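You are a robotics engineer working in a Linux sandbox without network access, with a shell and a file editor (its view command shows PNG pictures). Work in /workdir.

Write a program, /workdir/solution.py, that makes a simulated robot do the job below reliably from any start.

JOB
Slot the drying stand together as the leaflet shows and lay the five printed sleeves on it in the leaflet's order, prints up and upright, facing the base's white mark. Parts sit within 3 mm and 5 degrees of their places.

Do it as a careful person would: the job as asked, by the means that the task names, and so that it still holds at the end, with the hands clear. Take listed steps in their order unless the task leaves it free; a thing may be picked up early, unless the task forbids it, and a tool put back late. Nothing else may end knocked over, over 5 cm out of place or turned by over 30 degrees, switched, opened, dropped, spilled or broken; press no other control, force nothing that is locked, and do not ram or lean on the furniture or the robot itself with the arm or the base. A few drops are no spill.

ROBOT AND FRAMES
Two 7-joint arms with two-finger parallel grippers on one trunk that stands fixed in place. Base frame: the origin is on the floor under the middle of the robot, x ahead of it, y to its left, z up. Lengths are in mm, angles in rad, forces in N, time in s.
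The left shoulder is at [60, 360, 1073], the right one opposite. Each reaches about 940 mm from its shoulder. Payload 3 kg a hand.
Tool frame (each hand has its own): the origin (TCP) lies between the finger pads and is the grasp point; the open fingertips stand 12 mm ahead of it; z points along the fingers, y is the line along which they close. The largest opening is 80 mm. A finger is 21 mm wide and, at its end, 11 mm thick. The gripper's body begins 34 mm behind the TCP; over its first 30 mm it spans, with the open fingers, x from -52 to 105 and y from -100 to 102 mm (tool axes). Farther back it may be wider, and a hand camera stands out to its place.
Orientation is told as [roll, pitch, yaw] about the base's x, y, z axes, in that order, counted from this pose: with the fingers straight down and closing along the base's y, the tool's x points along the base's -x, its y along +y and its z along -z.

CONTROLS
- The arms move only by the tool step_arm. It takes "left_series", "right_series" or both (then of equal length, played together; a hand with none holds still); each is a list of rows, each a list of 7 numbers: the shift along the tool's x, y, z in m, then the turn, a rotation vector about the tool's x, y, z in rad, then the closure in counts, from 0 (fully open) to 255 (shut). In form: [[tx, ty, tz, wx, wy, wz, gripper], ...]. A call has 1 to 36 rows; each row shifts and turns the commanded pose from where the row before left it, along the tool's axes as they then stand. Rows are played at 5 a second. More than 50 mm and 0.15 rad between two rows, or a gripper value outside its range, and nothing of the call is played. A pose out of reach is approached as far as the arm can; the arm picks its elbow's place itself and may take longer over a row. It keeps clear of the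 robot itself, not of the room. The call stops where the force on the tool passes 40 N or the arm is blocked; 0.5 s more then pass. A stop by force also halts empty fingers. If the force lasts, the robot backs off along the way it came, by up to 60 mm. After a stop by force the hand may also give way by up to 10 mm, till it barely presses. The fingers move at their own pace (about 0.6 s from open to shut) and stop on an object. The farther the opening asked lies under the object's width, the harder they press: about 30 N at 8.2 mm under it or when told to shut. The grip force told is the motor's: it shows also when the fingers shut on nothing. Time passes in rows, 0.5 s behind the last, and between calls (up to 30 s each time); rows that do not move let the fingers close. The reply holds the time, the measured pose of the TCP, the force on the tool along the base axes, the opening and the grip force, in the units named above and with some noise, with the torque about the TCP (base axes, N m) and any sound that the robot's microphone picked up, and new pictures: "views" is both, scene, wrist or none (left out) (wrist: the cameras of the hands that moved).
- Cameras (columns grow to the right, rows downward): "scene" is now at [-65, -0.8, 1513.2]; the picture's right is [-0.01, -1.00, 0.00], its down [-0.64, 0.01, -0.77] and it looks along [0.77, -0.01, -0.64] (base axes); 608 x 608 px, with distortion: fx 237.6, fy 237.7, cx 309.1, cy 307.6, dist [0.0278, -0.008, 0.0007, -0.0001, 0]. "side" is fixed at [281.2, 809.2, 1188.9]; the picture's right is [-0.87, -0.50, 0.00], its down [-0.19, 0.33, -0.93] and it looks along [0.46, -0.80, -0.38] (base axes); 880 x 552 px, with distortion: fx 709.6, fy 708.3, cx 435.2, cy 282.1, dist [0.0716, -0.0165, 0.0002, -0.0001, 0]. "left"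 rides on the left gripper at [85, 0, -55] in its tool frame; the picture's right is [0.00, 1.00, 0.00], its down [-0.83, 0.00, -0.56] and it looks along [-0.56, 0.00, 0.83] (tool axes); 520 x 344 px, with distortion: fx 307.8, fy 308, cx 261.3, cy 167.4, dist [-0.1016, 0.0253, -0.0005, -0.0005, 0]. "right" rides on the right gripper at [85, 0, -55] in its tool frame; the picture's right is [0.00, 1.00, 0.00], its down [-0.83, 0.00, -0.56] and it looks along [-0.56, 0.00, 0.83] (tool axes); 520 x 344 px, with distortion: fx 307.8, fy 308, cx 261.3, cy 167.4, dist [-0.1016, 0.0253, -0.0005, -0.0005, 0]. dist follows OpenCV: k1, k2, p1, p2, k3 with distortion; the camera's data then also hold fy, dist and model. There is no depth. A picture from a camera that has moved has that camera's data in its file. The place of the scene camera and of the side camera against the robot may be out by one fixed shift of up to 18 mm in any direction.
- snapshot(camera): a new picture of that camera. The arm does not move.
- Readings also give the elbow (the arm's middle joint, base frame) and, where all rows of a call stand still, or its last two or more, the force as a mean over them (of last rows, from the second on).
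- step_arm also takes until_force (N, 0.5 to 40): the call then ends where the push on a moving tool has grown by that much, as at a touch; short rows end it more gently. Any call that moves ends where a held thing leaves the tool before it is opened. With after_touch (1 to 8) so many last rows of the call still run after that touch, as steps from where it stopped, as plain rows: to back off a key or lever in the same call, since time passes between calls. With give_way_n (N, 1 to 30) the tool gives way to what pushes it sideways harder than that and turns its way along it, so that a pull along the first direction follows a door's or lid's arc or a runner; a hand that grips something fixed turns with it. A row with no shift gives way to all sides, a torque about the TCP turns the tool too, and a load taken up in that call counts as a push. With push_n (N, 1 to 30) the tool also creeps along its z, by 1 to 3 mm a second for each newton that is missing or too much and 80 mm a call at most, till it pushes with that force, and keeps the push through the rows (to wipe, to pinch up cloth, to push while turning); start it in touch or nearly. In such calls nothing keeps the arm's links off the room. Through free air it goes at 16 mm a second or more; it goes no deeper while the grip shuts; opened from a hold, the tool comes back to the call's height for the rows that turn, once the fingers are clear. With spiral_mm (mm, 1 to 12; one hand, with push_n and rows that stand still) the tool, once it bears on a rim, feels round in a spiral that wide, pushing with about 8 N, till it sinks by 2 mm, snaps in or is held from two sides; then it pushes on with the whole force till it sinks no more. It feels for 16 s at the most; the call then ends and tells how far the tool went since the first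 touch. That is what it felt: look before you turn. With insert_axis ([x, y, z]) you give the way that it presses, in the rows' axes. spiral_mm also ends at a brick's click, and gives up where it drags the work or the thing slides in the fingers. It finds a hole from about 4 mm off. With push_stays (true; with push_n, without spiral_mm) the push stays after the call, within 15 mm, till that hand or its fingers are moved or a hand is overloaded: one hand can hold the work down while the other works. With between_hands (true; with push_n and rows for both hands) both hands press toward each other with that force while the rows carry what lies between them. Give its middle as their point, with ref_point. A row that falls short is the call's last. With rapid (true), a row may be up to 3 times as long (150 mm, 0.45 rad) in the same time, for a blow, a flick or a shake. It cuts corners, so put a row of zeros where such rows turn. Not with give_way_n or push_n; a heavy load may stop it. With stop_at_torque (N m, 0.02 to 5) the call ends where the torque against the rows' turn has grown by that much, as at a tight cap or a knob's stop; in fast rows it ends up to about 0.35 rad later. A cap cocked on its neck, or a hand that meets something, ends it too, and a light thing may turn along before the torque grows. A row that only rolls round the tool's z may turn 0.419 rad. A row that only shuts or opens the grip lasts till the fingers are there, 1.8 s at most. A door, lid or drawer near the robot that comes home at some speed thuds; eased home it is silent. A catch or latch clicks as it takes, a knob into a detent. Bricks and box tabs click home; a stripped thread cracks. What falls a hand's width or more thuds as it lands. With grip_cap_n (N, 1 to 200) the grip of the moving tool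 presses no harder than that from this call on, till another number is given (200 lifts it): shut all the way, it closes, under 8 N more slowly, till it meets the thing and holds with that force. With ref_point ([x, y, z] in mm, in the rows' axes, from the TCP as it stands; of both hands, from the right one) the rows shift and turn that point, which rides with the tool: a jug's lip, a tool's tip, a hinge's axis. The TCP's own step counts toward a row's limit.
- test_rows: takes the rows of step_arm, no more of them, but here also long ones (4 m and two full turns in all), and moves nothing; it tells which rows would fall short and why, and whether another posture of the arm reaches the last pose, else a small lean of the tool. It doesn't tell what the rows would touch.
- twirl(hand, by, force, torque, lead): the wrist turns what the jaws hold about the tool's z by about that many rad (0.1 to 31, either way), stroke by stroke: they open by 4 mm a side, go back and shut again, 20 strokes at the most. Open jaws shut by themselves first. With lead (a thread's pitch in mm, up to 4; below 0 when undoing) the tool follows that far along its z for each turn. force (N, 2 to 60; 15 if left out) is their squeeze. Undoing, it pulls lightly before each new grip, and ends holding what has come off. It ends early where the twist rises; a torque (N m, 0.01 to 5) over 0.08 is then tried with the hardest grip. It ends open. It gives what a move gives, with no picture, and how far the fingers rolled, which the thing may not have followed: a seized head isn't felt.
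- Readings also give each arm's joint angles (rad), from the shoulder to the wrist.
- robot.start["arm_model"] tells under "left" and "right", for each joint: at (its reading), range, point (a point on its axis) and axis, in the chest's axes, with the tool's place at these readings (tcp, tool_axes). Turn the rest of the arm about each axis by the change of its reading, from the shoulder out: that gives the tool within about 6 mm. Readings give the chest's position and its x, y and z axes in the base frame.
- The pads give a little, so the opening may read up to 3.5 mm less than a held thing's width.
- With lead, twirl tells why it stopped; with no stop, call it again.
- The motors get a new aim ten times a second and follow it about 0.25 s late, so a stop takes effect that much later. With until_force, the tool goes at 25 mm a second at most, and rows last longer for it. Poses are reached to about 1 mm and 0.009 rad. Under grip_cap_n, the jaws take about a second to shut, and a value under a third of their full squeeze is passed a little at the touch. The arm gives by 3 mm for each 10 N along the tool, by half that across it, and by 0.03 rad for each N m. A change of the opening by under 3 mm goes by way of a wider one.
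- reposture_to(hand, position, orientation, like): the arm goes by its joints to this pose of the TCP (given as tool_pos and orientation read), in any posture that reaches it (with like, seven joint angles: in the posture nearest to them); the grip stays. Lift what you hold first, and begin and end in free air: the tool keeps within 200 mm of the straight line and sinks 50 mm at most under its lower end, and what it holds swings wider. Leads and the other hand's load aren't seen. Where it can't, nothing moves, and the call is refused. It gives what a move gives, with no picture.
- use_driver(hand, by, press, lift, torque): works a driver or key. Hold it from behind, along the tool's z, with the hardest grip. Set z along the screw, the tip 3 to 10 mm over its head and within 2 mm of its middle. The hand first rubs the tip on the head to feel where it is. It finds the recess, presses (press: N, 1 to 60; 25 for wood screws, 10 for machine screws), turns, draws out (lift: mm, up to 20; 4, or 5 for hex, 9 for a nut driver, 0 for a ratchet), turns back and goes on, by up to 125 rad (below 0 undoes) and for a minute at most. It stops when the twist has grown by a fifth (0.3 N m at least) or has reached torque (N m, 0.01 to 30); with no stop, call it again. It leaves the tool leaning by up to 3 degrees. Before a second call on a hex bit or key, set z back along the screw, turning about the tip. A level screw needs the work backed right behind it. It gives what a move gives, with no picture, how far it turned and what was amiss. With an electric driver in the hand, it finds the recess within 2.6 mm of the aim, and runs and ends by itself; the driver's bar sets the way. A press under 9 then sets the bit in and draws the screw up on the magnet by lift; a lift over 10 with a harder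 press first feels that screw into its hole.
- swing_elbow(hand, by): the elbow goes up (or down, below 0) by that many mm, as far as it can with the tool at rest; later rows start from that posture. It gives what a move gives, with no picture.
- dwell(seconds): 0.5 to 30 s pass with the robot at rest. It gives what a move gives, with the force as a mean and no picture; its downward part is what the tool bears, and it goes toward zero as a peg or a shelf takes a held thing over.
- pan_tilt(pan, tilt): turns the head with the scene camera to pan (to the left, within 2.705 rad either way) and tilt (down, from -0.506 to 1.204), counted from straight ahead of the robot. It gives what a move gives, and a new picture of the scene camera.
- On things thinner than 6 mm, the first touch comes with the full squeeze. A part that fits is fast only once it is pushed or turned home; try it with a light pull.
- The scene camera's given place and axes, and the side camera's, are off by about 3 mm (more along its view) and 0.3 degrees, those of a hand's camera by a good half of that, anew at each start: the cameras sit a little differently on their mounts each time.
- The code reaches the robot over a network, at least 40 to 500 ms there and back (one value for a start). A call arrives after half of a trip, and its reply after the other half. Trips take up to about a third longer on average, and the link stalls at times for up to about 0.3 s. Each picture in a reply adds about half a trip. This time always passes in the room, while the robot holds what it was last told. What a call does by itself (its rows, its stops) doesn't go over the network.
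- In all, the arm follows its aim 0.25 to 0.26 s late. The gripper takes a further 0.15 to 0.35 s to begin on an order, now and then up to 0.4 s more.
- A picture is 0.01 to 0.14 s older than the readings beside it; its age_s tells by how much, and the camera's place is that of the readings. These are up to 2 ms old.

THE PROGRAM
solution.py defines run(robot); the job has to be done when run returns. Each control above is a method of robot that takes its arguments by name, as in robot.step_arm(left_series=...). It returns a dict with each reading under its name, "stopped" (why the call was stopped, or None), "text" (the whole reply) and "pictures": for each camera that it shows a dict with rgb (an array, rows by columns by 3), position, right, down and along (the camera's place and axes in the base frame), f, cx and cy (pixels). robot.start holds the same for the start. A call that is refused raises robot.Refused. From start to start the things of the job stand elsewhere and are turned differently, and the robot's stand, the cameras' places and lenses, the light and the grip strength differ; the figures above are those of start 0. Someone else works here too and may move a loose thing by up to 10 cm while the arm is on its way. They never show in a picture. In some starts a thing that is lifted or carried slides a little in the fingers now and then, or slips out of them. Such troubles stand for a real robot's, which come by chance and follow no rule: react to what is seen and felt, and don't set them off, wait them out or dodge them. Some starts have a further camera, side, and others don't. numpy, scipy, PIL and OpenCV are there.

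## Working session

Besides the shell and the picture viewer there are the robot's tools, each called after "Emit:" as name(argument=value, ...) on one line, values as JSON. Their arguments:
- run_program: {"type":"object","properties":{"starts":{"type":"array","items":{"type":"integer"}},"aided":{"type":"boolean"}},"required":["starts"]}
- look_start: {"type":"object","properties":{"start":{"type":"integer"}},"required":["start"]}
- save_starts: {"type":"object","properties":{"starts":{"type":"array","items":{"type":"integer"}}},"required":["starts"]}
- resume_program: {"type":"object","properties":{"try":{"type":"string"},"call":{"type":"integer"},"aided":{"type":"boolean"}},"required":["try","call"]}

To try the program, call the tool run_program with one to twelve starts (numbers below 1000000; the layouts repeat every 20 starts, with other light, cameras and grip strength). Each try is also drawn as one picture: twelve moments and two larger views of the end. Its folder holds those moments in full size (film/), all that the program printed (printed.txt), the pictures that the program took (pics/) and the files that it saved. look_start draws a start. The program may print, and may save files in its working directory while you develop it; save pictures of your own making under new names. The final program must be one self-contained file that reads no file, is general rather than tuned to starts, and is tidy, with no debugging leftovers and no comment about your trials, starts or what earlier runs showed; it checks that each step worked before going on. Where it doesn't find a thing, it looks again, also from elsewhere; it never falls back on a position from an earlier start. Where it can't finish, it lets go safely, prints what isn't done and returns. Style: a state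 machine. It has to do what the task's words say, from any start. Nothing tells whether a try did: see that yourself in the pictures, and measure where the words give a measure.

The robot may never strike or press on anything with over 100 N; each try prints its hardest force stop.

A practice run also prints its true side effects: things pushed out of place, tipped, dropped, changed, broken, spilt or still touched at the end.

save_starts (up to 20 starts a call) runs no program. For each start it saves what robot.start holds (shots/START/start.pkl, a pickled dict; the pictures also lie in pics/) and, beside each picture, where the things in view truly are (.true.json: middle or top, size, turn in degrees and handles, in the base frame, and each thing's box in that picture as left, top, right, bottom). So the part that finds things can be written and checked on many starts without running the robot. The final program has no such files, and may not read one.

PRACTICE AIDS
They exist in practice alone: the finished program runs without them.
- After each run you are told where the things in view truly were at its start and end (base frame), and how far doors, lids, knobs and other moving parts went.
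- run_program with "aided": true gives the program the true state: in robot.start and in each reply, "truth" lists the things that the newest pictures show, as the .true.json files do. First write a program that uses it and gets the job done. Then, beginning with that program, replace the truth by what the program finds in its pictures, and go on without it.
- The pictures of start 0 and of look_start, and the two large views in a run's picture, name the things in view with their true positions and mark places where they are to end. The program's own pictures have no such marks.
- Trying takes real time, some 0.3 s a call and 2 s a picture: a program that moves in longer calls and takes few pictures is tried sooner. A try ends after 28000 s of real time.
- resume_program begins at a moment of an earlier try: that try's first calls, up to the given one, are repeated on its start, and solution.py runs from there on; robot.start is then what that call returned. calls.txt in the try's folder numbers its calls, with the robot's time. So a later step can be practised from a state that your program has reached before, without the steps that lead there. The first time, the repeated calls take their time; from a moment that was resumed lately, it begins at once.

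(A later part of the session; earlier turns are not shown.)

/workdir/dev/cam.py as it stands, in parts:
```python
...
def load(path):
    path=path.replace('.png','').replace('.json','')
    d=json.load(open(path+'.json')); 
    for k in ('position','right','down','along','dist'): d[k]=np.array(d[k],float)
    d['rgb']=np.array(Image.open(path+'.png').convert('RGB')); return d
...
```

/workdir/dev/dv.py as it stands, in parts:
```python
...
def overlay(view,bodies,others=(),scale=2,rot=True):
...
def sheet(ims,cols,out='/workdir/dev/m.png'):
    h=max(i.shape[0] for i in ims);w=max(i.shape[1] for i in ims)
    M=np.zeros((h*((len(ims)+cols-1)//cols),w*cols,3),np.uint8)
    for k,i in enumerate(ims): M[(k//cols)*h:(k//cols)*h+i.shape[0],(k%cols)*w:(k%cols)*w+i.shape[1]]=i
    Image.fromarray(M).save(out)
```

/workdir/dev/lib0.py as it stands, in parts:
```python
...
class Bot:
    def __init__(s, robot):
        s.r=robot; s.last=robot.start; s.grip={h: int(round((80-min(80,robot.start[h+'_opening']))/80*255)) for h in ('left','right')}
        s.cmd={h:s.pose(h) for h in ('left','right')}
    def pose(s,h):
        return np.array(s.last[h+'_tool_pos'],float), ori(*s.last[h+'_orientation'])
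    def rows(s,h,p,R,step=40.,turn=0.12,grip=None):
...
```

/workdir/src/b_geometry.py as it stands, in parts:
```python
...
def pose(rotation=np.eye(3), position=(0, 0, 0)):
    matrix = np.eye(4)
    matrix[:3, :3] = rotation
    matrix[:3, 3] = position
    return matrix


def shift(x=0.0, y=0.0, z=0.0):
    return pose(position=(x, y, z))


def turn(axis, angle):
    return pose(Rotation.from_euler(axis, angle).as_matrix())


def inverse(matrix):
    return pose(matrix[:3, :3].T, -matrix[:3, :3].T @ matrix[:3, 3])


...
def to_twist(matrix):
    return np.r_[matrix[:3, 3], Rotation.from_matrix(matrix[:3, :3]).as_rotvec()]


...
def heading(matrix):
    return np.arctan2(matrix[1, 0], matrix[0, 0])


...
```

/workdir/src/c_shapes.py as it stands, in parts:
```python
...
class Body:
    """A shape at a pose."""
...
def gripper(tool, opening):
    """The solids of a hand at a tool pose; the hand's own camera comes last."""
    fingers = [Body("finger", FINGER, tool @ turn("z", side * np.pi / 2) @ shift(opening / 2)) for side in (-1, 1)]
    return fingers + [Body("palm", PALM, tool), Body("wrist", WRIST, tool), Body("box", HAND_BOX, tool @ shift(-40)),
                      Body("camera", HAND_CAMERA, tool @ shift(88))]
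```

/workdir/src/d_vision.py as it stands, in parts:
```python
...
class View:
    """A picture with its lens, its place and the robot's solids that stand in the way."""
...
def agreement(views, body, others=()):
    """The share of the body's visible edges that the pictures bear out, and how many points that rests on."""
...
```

Emit:
run_program(starts=[2,7,13,18], aided=true)

```text
start 2: the program ran to its end; ended at 91 s after 51 calls; force stops 0; side effects: none; picture: runs/007_start2/film.png
truly, at the start (base frame, mm): stand base middle [503.0, 105.0, 753.0], turned -90.0 degrees; cross bearer middle [522.0, 374.0, 772.0], turned -2.0 degrees; cross bearer middle [520.0, 338.0, 772.0], turned -2.0 degrees; cross bearer middle [519.0, 302.0, 772.0], turned -2.0 degrees; toothed rail middle [525.0, 445.0, 776.0], turned -2.0 degrees; side guard middle [527.0, 517.0, 776.0], turned -2.0 degrees; toothed rail middle [523.0, 409.0, 776.0], turned -2.0 degrees; side guard middle [526.0, 481.0, 776.0], turned -2.0 degrees; orange printed sleeve middle [600.0, -210.0, 759.0], turned -95.0 degrees; green printed sleeve middle [397.0, -193.0, 759.0], turned -95.0 degrees; purple printed sleeve middle [668.0, -216.0, 759.0], turned -95.0 degrees; red printed sleeve middle [532.0, -205.0, 759.0], turned -95.0 degrees; blue printed sleeve middle [465.0, -199.0, 759.0], turned -95.0 degrees; sleeve board middle [532.0, -205.0, 749.0], turned -95.0 degrees; slat board middle [523.0, 409.0, 749.0], turned -92.0 degrees; leaflet middle [840.0, 80.0, 873.0], turned -88.0 degrees
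truly, at the end (base frame, mm): stand base middle [503.0, 105.0, 753.0], turned -90.0 degrees; cross bearer middle [522.0, 374.0, 772.0], turned -2.0 degrees; cross bearer middle [520.0, 338.0, 772.0], turned -2.0 degrees; cross bearer middle [519.0, 302.0, 772.0], turned -2.0 degrees; toothed rail middle [525.0, 445.0, 776.0], turned -2.0 degrees; side guard middle [527.0, 517.0, 776.0], turned -2.0 degrees; toothed rail middle [523.0, 409.0, 776.0], turned -2.0 degrees; side guard middle [526.0, 481.0, 776.0], turned -2.0 degrees; orange printed sleeve middle [600.0, -210.0, 759.0], turned -95.0 degrees; green printed sleeve middle [397.0, -193.0, 759.0], turned -95.0 degrees; purple printed sleeve middle [668.0, -216.0, 759.0], turned -95.0 degrees; red printed sleeve middle [532.0, -205.0, 759.0], turned -95.0 degrees; blue printed sleeve middle [465.0, -199.0, 759.0], turned -95.0 degrees; slat board middle [523.0, 409.0, 749.0], turned -92.0 degrees; green t-shirt middle [548.0, 738.0, 766.0]; sleeve board middle [532.0, -205.0, 749.0], turned -95.0 degrees
oot_top_z': [740.0, 758.0]}], 'pictures': {}}
{'stopped': None, 'text': 'every row is in reach', 'every row is in reach': '', 'truth': [{'name': 'stand base', 'centre': [503.0, 105.0, 753.0], 'size': [296.0, 270.0, 27.0], 'yaw': -90.0, 'tilt': 0, 'foot_top_z': [740.0, 767.0]}, {'name': 'cross bearer', 'centre': [522.0, 374.0, 772.0], 'size': [296.0, 9.0, 48.0], 'yaw': -2.0, 'tilt': 0, 'foot_top_z': [748.0, 795.0]}, {'name': 'cross bearer', 'centre': [520.0, 338.0, 772.0], 'size': [296.0, 9.0, 48.0], 'yaw': -2.0, 'tilt': 0, 'foot_top_z': [748.0, 795.0]}, {'name': 'cross bearer', 'centre': [519.0, 302.0, 772.0], 'size': [296.0, 9.0, 48.0], 'yaw': -2.0, 'tilt': 0, 'foot_top_z': [748.0, 795.0]}, {'name': 'toothed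 rail', 'centre': [525.0, 445.0, 776.0], 'size': [270.0, 9.0, 56.0], 'yaw': -2.0, 'tilt': 0, 'foot_top_z': [748.0, 804.0]}, {'name': 'side guard', 'centre': [527.0, 517.0, 776.0], 'size': [270.0, 9.0, 56.0], 'yaw': -2.0, 'tilt': 0, 'foot_top_z': [748.0, 804.0]}, {'name': 'toothed rail', 'centre': [523.0, 409.0, 776.0], 'size': [270.0, 9.0, 56.0], 'yaw': -2.0, 'tilt': 0, 'foot_top_z': [748.0, 804.0]}, {'name': 'side guard', 'centre': [526.0, 481.0, 776.0], 'size': [270.0, 9.0, 56.0], 'yaw': -2.0, 'tilt': 0, 'foot_top_z': [748.0, 804.0]}, {'name': 'orange printed sleeve', 'centre': [600.0, -210.0, 759.0], 'size': [250.0, 44.0, 3.0], 'yaw': -95.0, 'tilt': 0, 'foot_top_z': [758.0, 761.0]}, {'name': 'green printed sleeve', 'centre': [397.0, -193.0, 759.0], 'size': [250.0, 44.0, 3.0], 'yaw': -95.0, 'tilt': 0, 'foot_top_z': [758.0, 761.0]}, {'name': 'purple printed sleeve', 'centre': [668.0, -216.0, 759.0], 'size': [250.0, 44.0, 3.0], 'yaw': -95.0, 'tilt': 0, 'foot_top_z': [758.0, 761.0]}, {'name': 'red printed sleeve', 'centre': [532.0, -205.0, 759.0], 'size': [250.0, 44.0, 3.0], 'yaw': -95.0, 'tilt': 0, 'foot_top_z': [758.0, 761.0]}, {'name': 'blue printed sleeve', 'centre': [465.0, -199.0, 759.0], 'size': [250.0, 44.0, 3.0], 'yaw': -95.0, 'tilt': 0, 'foot_top_z': [758.0, 761.0]}, {'name': 'slat board', 'centre': [523.0, 409.0, 749.0], 'size': [260.0, 320.0, 19.0], 'yaw': -92.0, 'tilt': 0, 'foot_top_z': [740.0, 759.0]}, {'name': 'green t-shirt', 'centre': [548.0, 738.0, 766.0], 'corners': [[438.0, 771.0, 748.0], [513.0, 626.0, 745.0], [627.0, 675.0, 771.0], [639.0, 836.0, 747.0]], 'top_z': 813.0}, {'name': 'sleeve board', 'centre': [532.0, -205.0, 749.0], 'size': [260.0, 340.0, 18.0], 'yaw': -95.0, 'tilt': 0, 'foot_top_z': [740.0, 758.0]}], 'pictures': {}}

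start 7: the program ran to its end; ended at 87 s after 51 calls; force stops 0; side effects: none; picture: runs/007_start7/film.png
truly, at the start (base frame, mm): stand base middle [589.0, -63.0, 753.0], turned -91.0 degrees; cross bearer middle [578.0, 226.0, 772.0], turned 1.0 degrees; cross bearer middle [579.0, 190.0, 772.0], turned 1.0 degrees; cross bearer middle [579.0, 154.0, 772.0], turned 1.0 degrees; toothed rail middle [577.0, 298.0, 776.0], turned 1.0 degrees; side guard middle [577.0, 370.0, 776.0], turned 1.0 degrees; toothed rail middle [578.0, 262.0, 776.0], turned 1.0 degrees; side guard middle [577.0, 334.0, 776.0], turned 1.0 degrees; orange printed sleeve middle [632.0, -363.0, 759.0], turned -89.0 degrees; green printed sleeve middle [428.0, -365.0, 759.0], turned -89.0 degrees; purple printed sleeve middle [700.0, -363.0, 759.0], turned -89.0 degrees; red printed sleeve middle [564.0, -364.0, 759.0], turned -89.0 degrees; blue printed sleeve middle [496.0, -365.0, 759.0], turned -89.0 degrees; sleeve board middle [564.0, -364.0, 749.0], turned -89.0 degrees; slat board middle [578.0, 262.0, 749.0], turned -89.0 degrees
truly, at the end (base frame, mm): stand base middle [589.0, -63.0, 753.0], turned -91.0 degrees; cross bearer middle [578.0, 226.0, 772.0], turned 1.0 degrees; cross bearer middle [579.0, 190.0, 772.0], turned 1.0 degrees; cross bearer middle [579.0, 154.0, 772.0], turned 1.0 degrees; toothed rail middle [577.0, 298.0, 776.0], turned 1.0 degrees; side guard middle [577.0, 370.0, 776.0], turned 1.0 degrees; toothed rail middle [578.0, 262.0, 776.0], turned 1.0 degrees; side guard middle [577.0, 334.0, 776.0], turned 1.0 degrees; orange printed sleeve middle [632.0, -363.0, 759.0], turned -89.0 degrees; green printed sleeve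 middle [428.0, -365.0, 759.0], turned -89.0 degrees; purple printed sleeve middle [700.0, -363.0, 759.0], turned -89.0 degrees; red printed sleeve middle [564.0, -364.0, 759.0], turned -89.0 degrees; blue printed sleeve middle [496.0, -365.0, 759.0], turned -89.0 degrees; green t-shirt middle [598.0, 587.0, 766.0]; sleeve board middle [564.0, -364.0, 749.0], turned -89.0 degrees; slat board middle [578.0, 262.0, 749.0], turned -89.0 degrees
: 0, 'foot_top_z': [740.0, 759.0]}], 'pictures': {}}
{'stopped': None, 'text': 'every row is in reach', 'every row is in reach': '', 'truth': [{'name': 'stand base', 'centre': [589.0, -63.0, 753.0], 'size': [296.0, 270.0, 27.0], 'yaw': -91.0, 'tilt': 0, 'foot_top_z': [740.0, 767.0]}, {'name': 'cross bearer', 'centre': [578.0, 226.0, 772.0], 'size': [296.0, 9.0, 48.0], 'yaw': 1.0, 'tilt': 0, 'foot_top_z': [748.0, 795.0]}, {'name': 'cross bearer', 'centre': [579.0, 190.0, 772.0], 'size': [296.0, 9.0, 48.0], 'yaw': 1.0, 'tilt': 0, 'foot_top_z': [748.0, 795.0]}, {'name': 'cross bearer', 'centre': [579.0, 154.0, 772.0], 'size': [296.0, 9.0, 48.0], 'yaw': 1.0, 'tilt': 0, 'foot_top_z': [748.0, 795.0]}, {'name': 'toothed rail', 'centre': [577.0, 298.0, 776.0], 'size': [270.0, 9.0, 56.0], 'yaw': 1.0, 'tilt': 0, 'foot_top_z': [748.0, 804.0]}, {'name': 'side guard', 'centre': [577.0, 370.0, 776.0], 'size': [270.0, 9.0, 56.0], 'yaw': 1.0, 'tilt': 0, 'foot_top_z': [748.0, 804.0]}, {'name': 'toothed rail', 'centre': [578.0, 262.0, 776.0], 'size': [270.0, 9.0, 56.0], 'yaw': 1.0, 'tilt': 0, 'foot_top_z': [748.0, 804.0]}, {'name': 'side guard', 'centre': [577.0, 334.0, 776.0], 'size': [270.0, 9.0, 56.0], 'yaw': 1.0, 'tilt': 0, 'foot_top_z': [748.0, 804.0]}, {'name': 'orange printed sleeve', 'centre': [632.0, -363.0, 759.0], 'size': [250.0, 44.0, 3.0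], 'yaw': -89.0, 'tilt': 0, 'foot_top_z': [758.0, 761.0]}, {'name': 'green printed sleeve', 'centre': [428.0, -365.0, 759.0], 'size': [250.0, 44.0, 3.0], 'yaw': -89.0, 'tilt': 0, 'foot_top_z': [758.0, 761.0]}, {'name': 'purple printed sleeve', 'centre': [700.0, -363.0, 759.0], 'size': [250.0, 44.0, 3.0], 'yaw': -89.0, 'tilt': 0, 'foot_top_z': [758.0, 761.0]}, {'name': 'red printed sleeve', 'centre': [564.0, -364.0, 759.0], 'size': [250.0, 44.0, 3.0], 'yaw': -89.0, 'tilt': 0, 'foot_top_z': [758.0, 761.0]}, {'name': 'blue printed sleeve', 'centre': [496.0, -365.0, 759.0], 'size': [250.0, 44.0, 3.0], 'yaw': -89.0, 'tilt': 0, 'foot_top_z': [758.0, 761.0]}, {'name': 'green t-shirt', 'centre': [598.0, 587.0, 766.0], 'corners': [[488.0, 621.0, 748.0], [563.0, 476.0, 745.0], [677.0, 525.0, 771.0], [689.0, 686.0, 747.0]], 'top_z': 813.0}, {'name': 'sleeve board', 'centre': [564.0, -364.0, 749.0], 'size': [260.0, 340.0, 18.0], 'yaw': -89.0, 'tilt': 0, 'foot_top_z': [740.0, 758.0]}, {'name': 'slat board', 'centre': [578.0, 262.0, 749.0], 'size': [260.0, 320.0, 19.0], 'yaw': -89.0, 'tilt': 0, 'foot_top_z': [740.0, 759.0]}], 'pictures': {}}

start 13: the program ran to its end; ended at 98 s after 51 calls; force stops 0; side effects: none; picture: runs/007_start13/film.png
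truly, at the start (base frame, mm): stand base middle [556.0, -6.0, 753.0], turned -86.0 degrees; cross bearer middle [576.0, 270.0, 772.0], turned -2.0 degrees; cross bearer middle [575.0, 234.0, 772.0], turned -2.0 degrees; cross bearer middle [573.0, 198.0, 772.0], turned -2.0 degrees; toothed rail middle [579.0, 342.0, 776.0], turned -2.0 degrees; side guard middle [582.0, 414.0, 776.0], turned -2.0 degrees; toothed rail middle [577.0, 306.0, 776.0], turned -2.0 degrees; side guard middle [580.0, 378.0, 776.0], turned -2.0 degrees; orange printed sleeve middle [617.0, -323.0, 759.0], turned -87.0 degrees; green printed sleeve middle [413.0, -333.0, 759.0], turned -87.0 degrees; purple printed sleeve middle [685.0, -320.0, 759.0], turned -87.0 degrees; red printed sleeve middle [549.0, -326.0, 759.0], turned -87.0 degrees; blue printed sleeve middle [481.0, -329.0, 759.0], turned -87.0 degrees; sleeve board middle [549.0, -326.0, 749.0], turned -87.0 degrees; slat board middle [577.0, 306.0, 749.0], turned -92.0 degrees; leaflet middle [862.0, 23.0, 873.0], turned -91.0 degrees
truly, at the end (base frame, mm): stand base middle [556.0, -6.0, 753.0], turned -86.0 degrees; cross bearer middle [576.0, 270.0, 772.0], turned -2.0 degrees; cross bearer middle [575.0, 234.0, 772.0], turned -2.0 degrees; cross bearer middle [573.0, 198.0, 772.0], turned -2.0 degrees; toothed rail middle [579.0, 342.0, 776.0], turned -2.0 degrees; side guard middle [582.0, 414.0, 776.0], turned -2.0 degrees; toothed rail middle [577.0, 306.0, 776.0], turned -2.0 degrees; side guard middle [580.0, 378.0, 776.0], turned -2.0 degrees; orange printed sleeve middle [617.0, -323.0, 759.0], turned -87.0 degrees; green printed sleeve middle [413.0, -333.0, 759.0], turned -87.0 degrees; purple printed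 sleeve middle [685.0, -320.0, 759.0], turned -87.0 degrees; red printed sleeve middle [549.0, -326.0, 759.0], turned -87.0 degrees; blue printed sleeve middle [481.0, -329.0, 759.0], turned -87.0 degrees; sleeve board middle [549.0, -326.0, 749.0], turned -87.0 degrees; green t-shirt middle [598.0, 637.0, 766.0]; slat board middle [577.0, 306.0, 749.0], turned -92.0 degrees
foot_top_z': [740.0, 759.0]}], 'pictures': {}}
{'stopped': None, 'text': 'every row is in reach', 'every row is in reach': '', 'truth': [{'name': 'stand base', 'centre': [556.0, -6.0, 753.0], 'size': [296.0, 270.0, 27.0], 'yaw': -86.0, 'tilt': 0, 'foot_top_z': [740.0, 767.0]}, {'name': 'cross bearer', 'centre': [576.0, 270.0, 772.0], 'size': [296.0, 9.0, 48.0], 'yaw': -2.0, 'tilt': 0, 'foot_top_z': [748.0, 795.0]}, {'name': 'cross bearer', 'centre': [575.0, 234.0, 772.0], 'size': [296.0, 9.0, 48.0], 'yaw': -2.0, 'tilt': 0, 'foot_top_z': [748.0, 795.0]}, {'name': 'cross bearer', 'centre': [573.0, 198.0, 772.0], 'size': [296.0, 9.0, 48.0], 'yaw': -2.0, 'tilt': 0, 'foot_top_z': [748.0, 795.0]}, {'name': 'toothed rail', 'centre': [579.0, 342.0, 776.0], 'size': [270.0, 9.0, 56.0], 'yaw': -2.0, 'tilt': 0, 'foot_top_z': [748.0, 804.0]}, {'name': 'side guard', 'centre': [582.0, 414.0, 776.0], 'size': [270.0, 9.0, 56.0], 'yaw': -2.0, 'tilt': 0, 'foot_top_z': [748.0, 804.0]}, {'name': 'toothed rail', 'centre': [577.0, 306.0, 776.0], 'size': [270.0, 9.0, 56.0], 'yaw': -2.0, 'tilt': 0, 'foot_top_z': [748.0, 804.0]}, {'name': 'side guard', 'centre': [580.0, 378.0, 776.0], 'size': [270.0, 9.0, 56.0], 'yaw': -2.0, 'tilt': 0, 'foot_top_z': [748.0, 804.0]}, {'name': 'orange printed sleeve', 'centre': [617.0, -323.0, 759.0], 'size': [250.0, 44.0, 3.0], 'yaw': -87.0, 'tilt': 0, 'foot_top_z': [758.0, 761.0]}, {'name': 'green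 printed sleeve', 'centre': [413.0, -333.0, 759.0], 'size': [250.0, 44.0, 3.0], 'yaw': -87.0, 'tilt': 0, 'foot_top_z': [758.0, 761.0]}, {'name': 'purple printed sleeve', 'centre': [685.0, -320.0, 759.0], 'size': [250.0, 44.0, 3.0], 'yaw': -87.0, 'tilt': 0, 'foot_top_z': [758.0, 761.0]}, {'name': 'red printed sleeve', 'centre': [549.0, -326.0, 759.0], 'size': [250.0, 44.0, 3.0], 'yaw': -87.0, 'tilt': 0, 'foot_top_z': [758.0, 761.0]}, {'name': 'blue printed sleeve', 'centre': [481.0, -329.0, 759.0], 'size': [250.0, 44.0, 3.0], 'yaw': -87.0, 'tilt': 0, 'foot_top_z': [758.0, 761.0]}, {'name': 'sleeve board', 'centre': [549.0, -326.0, 749.0], 'size': [260.0, 340.0, 18.0], 'yaw': -87.0, 'tilt': 0, 'foot_top_z': [740.0, 758.0]}, {'name': 'green t-shirt', 'centre': [598.0, 637.0, 766.0], 'corners': [[488.0, 671.0, 748.0], [563.0, 526.0, 745.0], [677.0, 575.0, 771.0], [689.0, 736.0, 747.0]], 'top_z': 813.0}, {'name': 'slat board', 'centre': [577.0, 306.0, 749.0], 'size': [260.0, 320.0, 19.0], 'yaw': -92.0, 'tilt': 0, 'foot_top_z': [740.0, 759.0]}], 'pictures': {}}

start 18: the program ran to its end; ended at 86 s after 51 calls; force stops 0; side effects: none; picture: runs/007_start18/film.png
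truly, at the start (base frame, mm): stand base middle [574.0, 60.0, 753.0], turned 88.0 degrees; cross bearer middle [612.0, 324.0, 772.0], turned 0.0 degrees; cross bearer middle [612.0, 288.0, 772.0], turned 0.0 degrees; cross bearer middle [612.0, 252.0, 772.0], turned 0.0 degrees; toothed rail middle [612.0, 396.0, 776.0], turned 0.0 degrees; side guard middle [612.0, 468.0, 776.0], turned 0.0 degrees; toothed rail middle [612.0, 360.0, 776.0], turned 0.0 degrees; side guard middle [612.0, 432.0, 776.0], turned 0.0 degrees; orange printed sleeve middle [691.0, -281.0, 759.0], turned -90.0 degrees; green printed sleeve middle [487.0, -282.0, 759.0], turned -90.0 degrees; purple printed sleeve middle [759.0, -280.0, 759.0], turned -90.0 degrees; red printed sleeve middle [623.0, -281.0, 759.0], turned -90.0 degrees; blue printed sleeve middle [555.0, -282.0, 759.0], turned -90.0 degrees; sleeve board middle [623.0, -281.0, 749.0], turned -90.0 degrees; slat board middle [612.0, 360.0, 749.0], turned -90.0 degrees
truly, at the end (base frame, mm): stand base middle [574.0, 60.0, 753.0], turned 88.0 degrees; cross bearer middle [612.0, 324.0, 772.0], turned 0.0 degrees; cross bearer middle [612.0, 288.0, 772.0], turned 0.0 degrees; cross bearer middle [612.0, 252.0, 772.0], turned 0.0 degrees; toothed rail middle [612.0, 396.0, 776.0], turned 0.0 degrees; side guard middle [612.0, 468.0, 776.0], turned 0.0 degrees; toothed rail middle [612.0, 360.0, 776.0], turned 0.0 degrees; side guard middle [612.0, 432.0, 776.0], turned 0.0 degrees; orange printed sleeve middle [691.0, -281.0, 759.0], turned -90.0 degrees; green printed sleeve middle [487.0, -282.0, 759.0], turned -90.0 degrees; purple printed sleeve middle [759.0, -280.0, 759.0], turned -90.0 degrees; red printed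 sleeve middle [623.0, -281.0, 759.0], turned -90.0 degrees; blue printed sleeve middle [555.0, -282.0, 759.0], turned -90.0 degrees; slat board middle [612.0, 360.0, 749.0], turned -90.0 degrees; sleeve board middle [623.0, -281.0, 749.0], turned -90.0 degrees; green t-shirt middle [648.0, 688.0, 766.0]
9.0, 786.0, 747.0]], 'top_z': 813.0}], 'pictures': {}}
{'stopped': None, 'text': 'every row is in reach', 'every row is in reach': '', 'truth': [{'name': 'stand base', 'centre': [574.0, 60.0, 753.0], 'size': [296.0, 270.0, 27.0], 'yaw': 88.0, 'tilt': 0, 'foot_top_z': [740.0, 767.0]}, {'name': 'cross bearer', 'centre': [612.0, 324.0, 772.0], 'size': [296.0, 9.0, 48.0], 'yaw': 0.0, 'tilt': 0, 'foot_top_z': [748.0, 795.0]}, {'name': 'cross bearer', 'centre': [612.0, 288.0, 772.0], 'size': [296.0, 9.0, 48.0], 'yaw': 0.0, 'tilt': 0, 'foot_top_z': [748.0, 795.0]}, {'name': 'cross bearer', 'centre': [612.0, 252.0, 772.0], 'size': [296.0, 9.0, 48.0], 'yaw': 0.0, 'tilt': 0, 'foot_top_z': [748.0, 795.0]}, {'name': 'toothed rail', 'centre': [612.0, 396.0, 776.0], 'size': [270.0, 9.0, 56.0], 'yaw': 0.0, 'tilt': 0, 'foot_top_z': [748.0, 804.0]}, {'name': 'side guard', 'centre': [612.0, 468.0, 776.0], 'size': [270.0, 9.0, 56.0], 'yaw': 0.0, 'tilt': 0, 'foot_top_z': [748.0, 804.0]}, {'name': 'toothed rail', 'centre': [612.0, 360.0, 776.0], 'size': [270.0, 9.0, 56.0], 'yaw': 0.0, 'tilt': 0, 'foot_top_z': [748.0, 804.0]}, {'name': 'side guard', 'centre': [612.0, 432.0, 776.0], 'size': [270.0, 9.0, 56.0], 'yaw': 0.0, 'tilt': 0, 'foot_top_z': [748.0, 804.0]}, {'name': 'orange printed sleeve', 'centre': [691.0, -281.0, 759.0], 'size': [250.0, 44.0, 3.0], 'yaw': -90.0, 'tilt': 0, 'foot_top_z': [758.0, 761.0]}, {'name': 'green printed sleeve', 'centre': [487.0, -282.0, 759.0], 'size': [250.0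, 44.0, 3.0], 'yaw': -90.0, 'tilt': 0, 'foot_top_z': [758.0, 761.0]}, {'name': 'purple printed sleeve', 'centre': [759.0, -280.0, 759.0], 'size': [250.0, 44.0, 3.0], 'yaw': -90.0, 'tilt': 0, 'foot_top_z': [758.0, 761.0]}, {'name': 'red printed sleeve', 'centre': [623.0, -281.0, 759.0], 'size': [250.0, 44.0, 3.0], 'yaw': -90.0, 'tilt': 0, 'foot_top_z': [758.0, 761.0]}, {'name': 'blue printed sleeve', 'centre': [555.0, -282.0, 759.0], 'size': [250.0, 44.0, 3.0], 'yaw': -90.0, 'tilt': 0, 'foot_top_z': [758.0, 761.0]}, {'name': 'slat board', 'centre': [612.0, 360.0, 749.0], 'size': [260.0, 320.0, 19.0], 'yaw': -90.0, 'tilt': 0, 'foot_top_z': [740.0, 759.0]}, {'name': 'sleeve board', 'centre': [623.0, -281.0, 749.0], 'size': [260.0, 340.0, 18.0], 'yaw': -90.0, 'tilt': 0, 'foot_top_z': [740.0, 758.0]}, {'name': 'green t-shirt', 'centre': [648.0, 688.0, 766.0], 'corners': [[538.0, 721.0, 748.0], [613.0, 576.0, 745.0], [727.0, 625.0, 771.0], [739.0, 786.0, 747.0]], 'top_z': 813.0}], 'pictures': {}}
```

```bash
cd /workdir; ls runs/* -d; ls $(ls -d runs/* | tail -1)
```

```text
runs/002_start14
runs/003_start14
runs/004_start14
runs/005_start14
runs/006_start14
runs/007_start13
runs/007_start18
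runs/007_start2
runs/007_start7
calib.pkl
calls.txt
film
film.png
pics
printed.txt
solution.py
```

```bash
cd /workdir; cat > /tmp/c.py <<'E'
exec(open('/workdir/dev/dv.py').read())
import time
R0=np.diag([-1.,1,-1])
def toolpose(r,h): return pose(Rotation.from_euler('xyz',r[h+'_orientation']).as_matrix()@R0,r[h+'_tool_pos'])
ims=[]
for s in (2,7,13,18):
    D=pickle.load(open(f'runs/007_start{s}/calib.pkl','rb')); T={t['name']:t for t in D['truth']}
    mounts={'left':np.eye(4),'right':np.eye(4)}
    views=[];rel={'left':[],'right':[]}
    for e in D['log']:
        if e['tag']!='base': continue
        h=e['cam']; tool=toolpose(e['read'],h)
        v=View(h,e['pic'],mounts,gripper(tool,e['read'][h+'_opening'])[:2]); views.append(v); rel[h].append(to_twist(inverse(tool)@v.told))
    print(s,'cam in tool spread',np.std(rel['left'],0),np.std(rel['right'],0),'faint',[round(v.faint,1) for v in views[::7]])
    t=T['stand base']; base=Body('base',BASE,shift(*t['centre'][:2],766)@turn('z',np.radians(t['yaw'])))
    t0=time.time()
    sd=fit(views,{base:[10,10,10,0.0,0.0,0.1]},cameras=['left','right'],reaches=(8,6,4,3,2,2))
    print(' time',time.time()-t0,'base',base.pose[:3,3],np.degrees(heading(base.pose)),'truth',t['centre'],t['yaw'])
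    print(' mounts',to_twist(mounts['left'])*[1,1,1,1e3,1e3,1e3],to_twist(mounts['right'])*[1,1,1,1e3,1e3,1e3]); print(' sd',sd[1]*[1,1,1,1e3,1e3,1e3])
    for v in views:
        b=Body('b',BASE,base.pose.copy()); fit([v],{b:[5,5,5,0,0,0.1]},reaches=(2,2))
        print('  ',v.camera,(to_twist(inverse(base.pose)@b.pose)*[1,1,1,1e3,1e3,1e3])[[0,1,2,5]].round(2),np.round(agreement([v],base),2),end='' if views.index(v)%2==0 else '\n')
    ims+= [overlay(views[k],[base],scale=1.5) for k in (0,9)]
sheet(ims[:6],2)
E
python3 /tmp/c.py
```

```text
2 cam in tool spread [1.216 0.6   0.316 0.001 0.001 0.001] [0.188 0.295 0.199 0.001 0.001 0.001] faint [np.float32(1.7), np.float32(1.8)]
 time 0.8070528507232666 base [502.656 104.752 766.938] -89.82104368675454 truth [503.0, 105.0, 753.0] -90.0
 mounts [ 1.601  0.262 -1.062  2.37  -0.55  -1.28 ] [-0.086  0.035 -1.364  0.294  0.977  2.2  ]
 sd [0.19  0.164 0.107 0.47  0.599 0.758]
   left [0.14 0.18 0.35 0.75] [  0.94 639.  ]   left [ 0.13  0.17 -0.1   1.06] [  0.99 586.  ]
   left [-1.21 -0.34  0.06  0.82] [  0.8 456. ]   left [-1.95  0.24  1.04  1.44] [  0.7 630. ]
   left [-2.79  0.07 -0.07 -0.39] [  0.83 593.  ]   left [-0.5   1.19  0.53  0.96] [  0.31 577.  ]
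   left [0.4  1.27 0.58 1.43] [  0.18 474.  ]   right [-0.2  -0.05  0.28  0.02] [  0.91 641.  ]
   right [0.21 0.01 0.09 0.61] [  0.98 644.  ]   right [-0.1  -0.15  0.04  0.16] [  1. 467.]
   right [-0.01  0.22 -0.12 -0.27] [  1. 630.]   right [-0.05 -0.07 -0.14 -0.1 ] [  0.99 581.  ]
   right [-0.17 -0.19  0.21 -0.97] [  0.96 572.  ]   right [ 0.01 -0.46  0.13  0.1 ] [  0.83 485.  ]
7 cam in tool spread [0.471 1.158 0.341 0.001 0.002 0.001] [0.328 0.247 0.13  0.002 0.001 0.001] faint [np.float32(1.7), np.float32(1.7)]
 time 0.8235383033752441 base [587.685 -61.793 766.749] -90.86082795624989 truth [589.0, -63.0, 753.0] -91.0
 mounts [-0.986  0.154  1.385 -1.177  4.836  0.379] [ 1.279 -2.569 -2.397 -3.899  1.854  1.371]
 sd [0.136 0.133 0.094 0.372 0.466 0.711]
   left [-0.19  0.02  0.16 -0.1 ] [  0.93 648.  ]   left [-0.15  0.17 -0.27  0.13] [  0.99 602.  ]
   left [ 0.07 -0.04 -0.12  0.83] [  1. 465.]   left [-0.01 -0.21  0.1  -0.52] [  0.99 634.  ]
   left [ 0.06  0.03 -0.02 -0.04] [  1. 595.]   left [-0.06  0.03  0.16 -0.06] [  0.99 568.  ]
   left [-0.28 -0.02  0.12 -0.47] [  0.92 479.  ]   right [ 0.21  0.1  -0.06 -0.16] [  0.96 647.  ]
   right [ 0.57  0.32 -0.54  0.56] [  0.89 669.  ]   right [ 1.23 -0.08  0.   -0.43] [  0.87 480.  ]
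   right [ 1.71 -0.08  0.36 -0.85] [  0.72 631.  ]   right [ 1.24 -0.    0.08  0.15] [  0.92 626.  ]
   right [2.77 0.67 0.68 0.28] [  0.41 577.  ]   right [0.13 1.07 0.23 0.63] [  0.21 492.  ]
13 cam in tool spread [0.775 1.089 0.245 0.002 0.002 0.001] [0.381 0.129 0.113 0.001 0.001 0.001] faint [np.float32(1.7), np.float32(1.7)]
 time 0.9745926856994629 base [556.472  -7.379 765.098] -86.00170239907747 truth [556.0, -6.0, 753.0] -86.0
 mounts [-1.057 -1.361  2.412  0.944  7.235 -1.725] [-2.333 -0.563  6.523 -2.326  2.309 -5.587]
 sd [0.146 0.146 0.125 0.404 0.479 0.723]
   left [-0.01 -0.03 -0.01  0.38] [  0.93 649.  ]   left [ 0.04  1.12 -0.57  1.39] [  0.77 608.  ]
   left [-0.19 -0.11  0.07  2.86] [  0.97 477.  ]   left [-0.87  0.05  0.33  0.65] [  0.84 634.  ]
   left [-0.2   0.12  0.35  0.77] [  0.99 623.  ]   left [-0.74  0.57  0.61  1.25] [  0.67 589.  ]
   left [ 0.39  0.16 -0.25  0.1 ] [  0.88 469.  ]   right [ 0.27 -1.52  0.02 -0.36] [  0.32 654.  ]
   right [ 0.27  0.04 -0.29 -0.05] [  0.98 576.  ]   right [-0.52  0.02 -0.18 -0.27] [  0.95 434.  ]
   right [-0.64  0.02  0.08 -1.68] [  0.98 595.  ]   right [-1.78  0.04 -0.02 -1.06] [  0.94 607.  ]
   right [-1.58 -0.34  0.09 -1.81] [  0.79 584.  ]   right [-0.06 -0.77  0.3  -0.27] [  0.33 485.  ]
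18 cam in tool spread [1.299 0.603 0.386 0.001 0.    0.   ] [0.251 0.245 0.291 0.001 0.    0.001] faint [np.float32(1.7), np.float32(1.7)]
 time 1.0236585140228271 base [573.609  59.659 766.718] 88.3119118483257 truth [574.0, 60.0, 753.0] 88.0
 mounts [ 0.419  1.807 -6.357  3.055  3.095 -3.8  ] [ 0.479  0.184  1.137  0.975  1.998 -3.838]
 sd [0.189 0.166 0.12  0.503 0.587 0.741]
   left [-0.03 -0.64 -0.27  0.93] [  0.82 634.  ]   left [ 0.36 -0.24  0.03  1.58] [  0.7 605. ]
   left [0.65 0.15 0.13 0.41] [  0.91 455.  ]   left [2.13 0.14 0.28 0.54] [  0.7 627. ]
   left [ 2.12  0.22 -0.26 -0.46] [  0.74 606.  ]   left [ 3.05 -0.27 -0.07  0.43] [  0.73 582.  ]
   left [0.04 1.04 0.22 2.27] [  0.27 472.  ]   right [-0.07  0.08 -0.17 -0.24] [  0.91 646.  ]
   right [-0.19 -0.    0.31  0.65] [  0.97 601.  ]   right [-0.16 -0.03  0.05  0.02] [  0.99 462.  ]
   right [-0.08  0.03  0.05 -0.56] [  0.98 632.  ]   right [-0.13 -0.05 -0.06 -1.37] [  1. 605.]
   right [-0.01  0.08 -0.13 -0.14] [  1. 585.]   right [ 0.02 -0.08  0.08 -0.26] [  0.93 468.  ]
```

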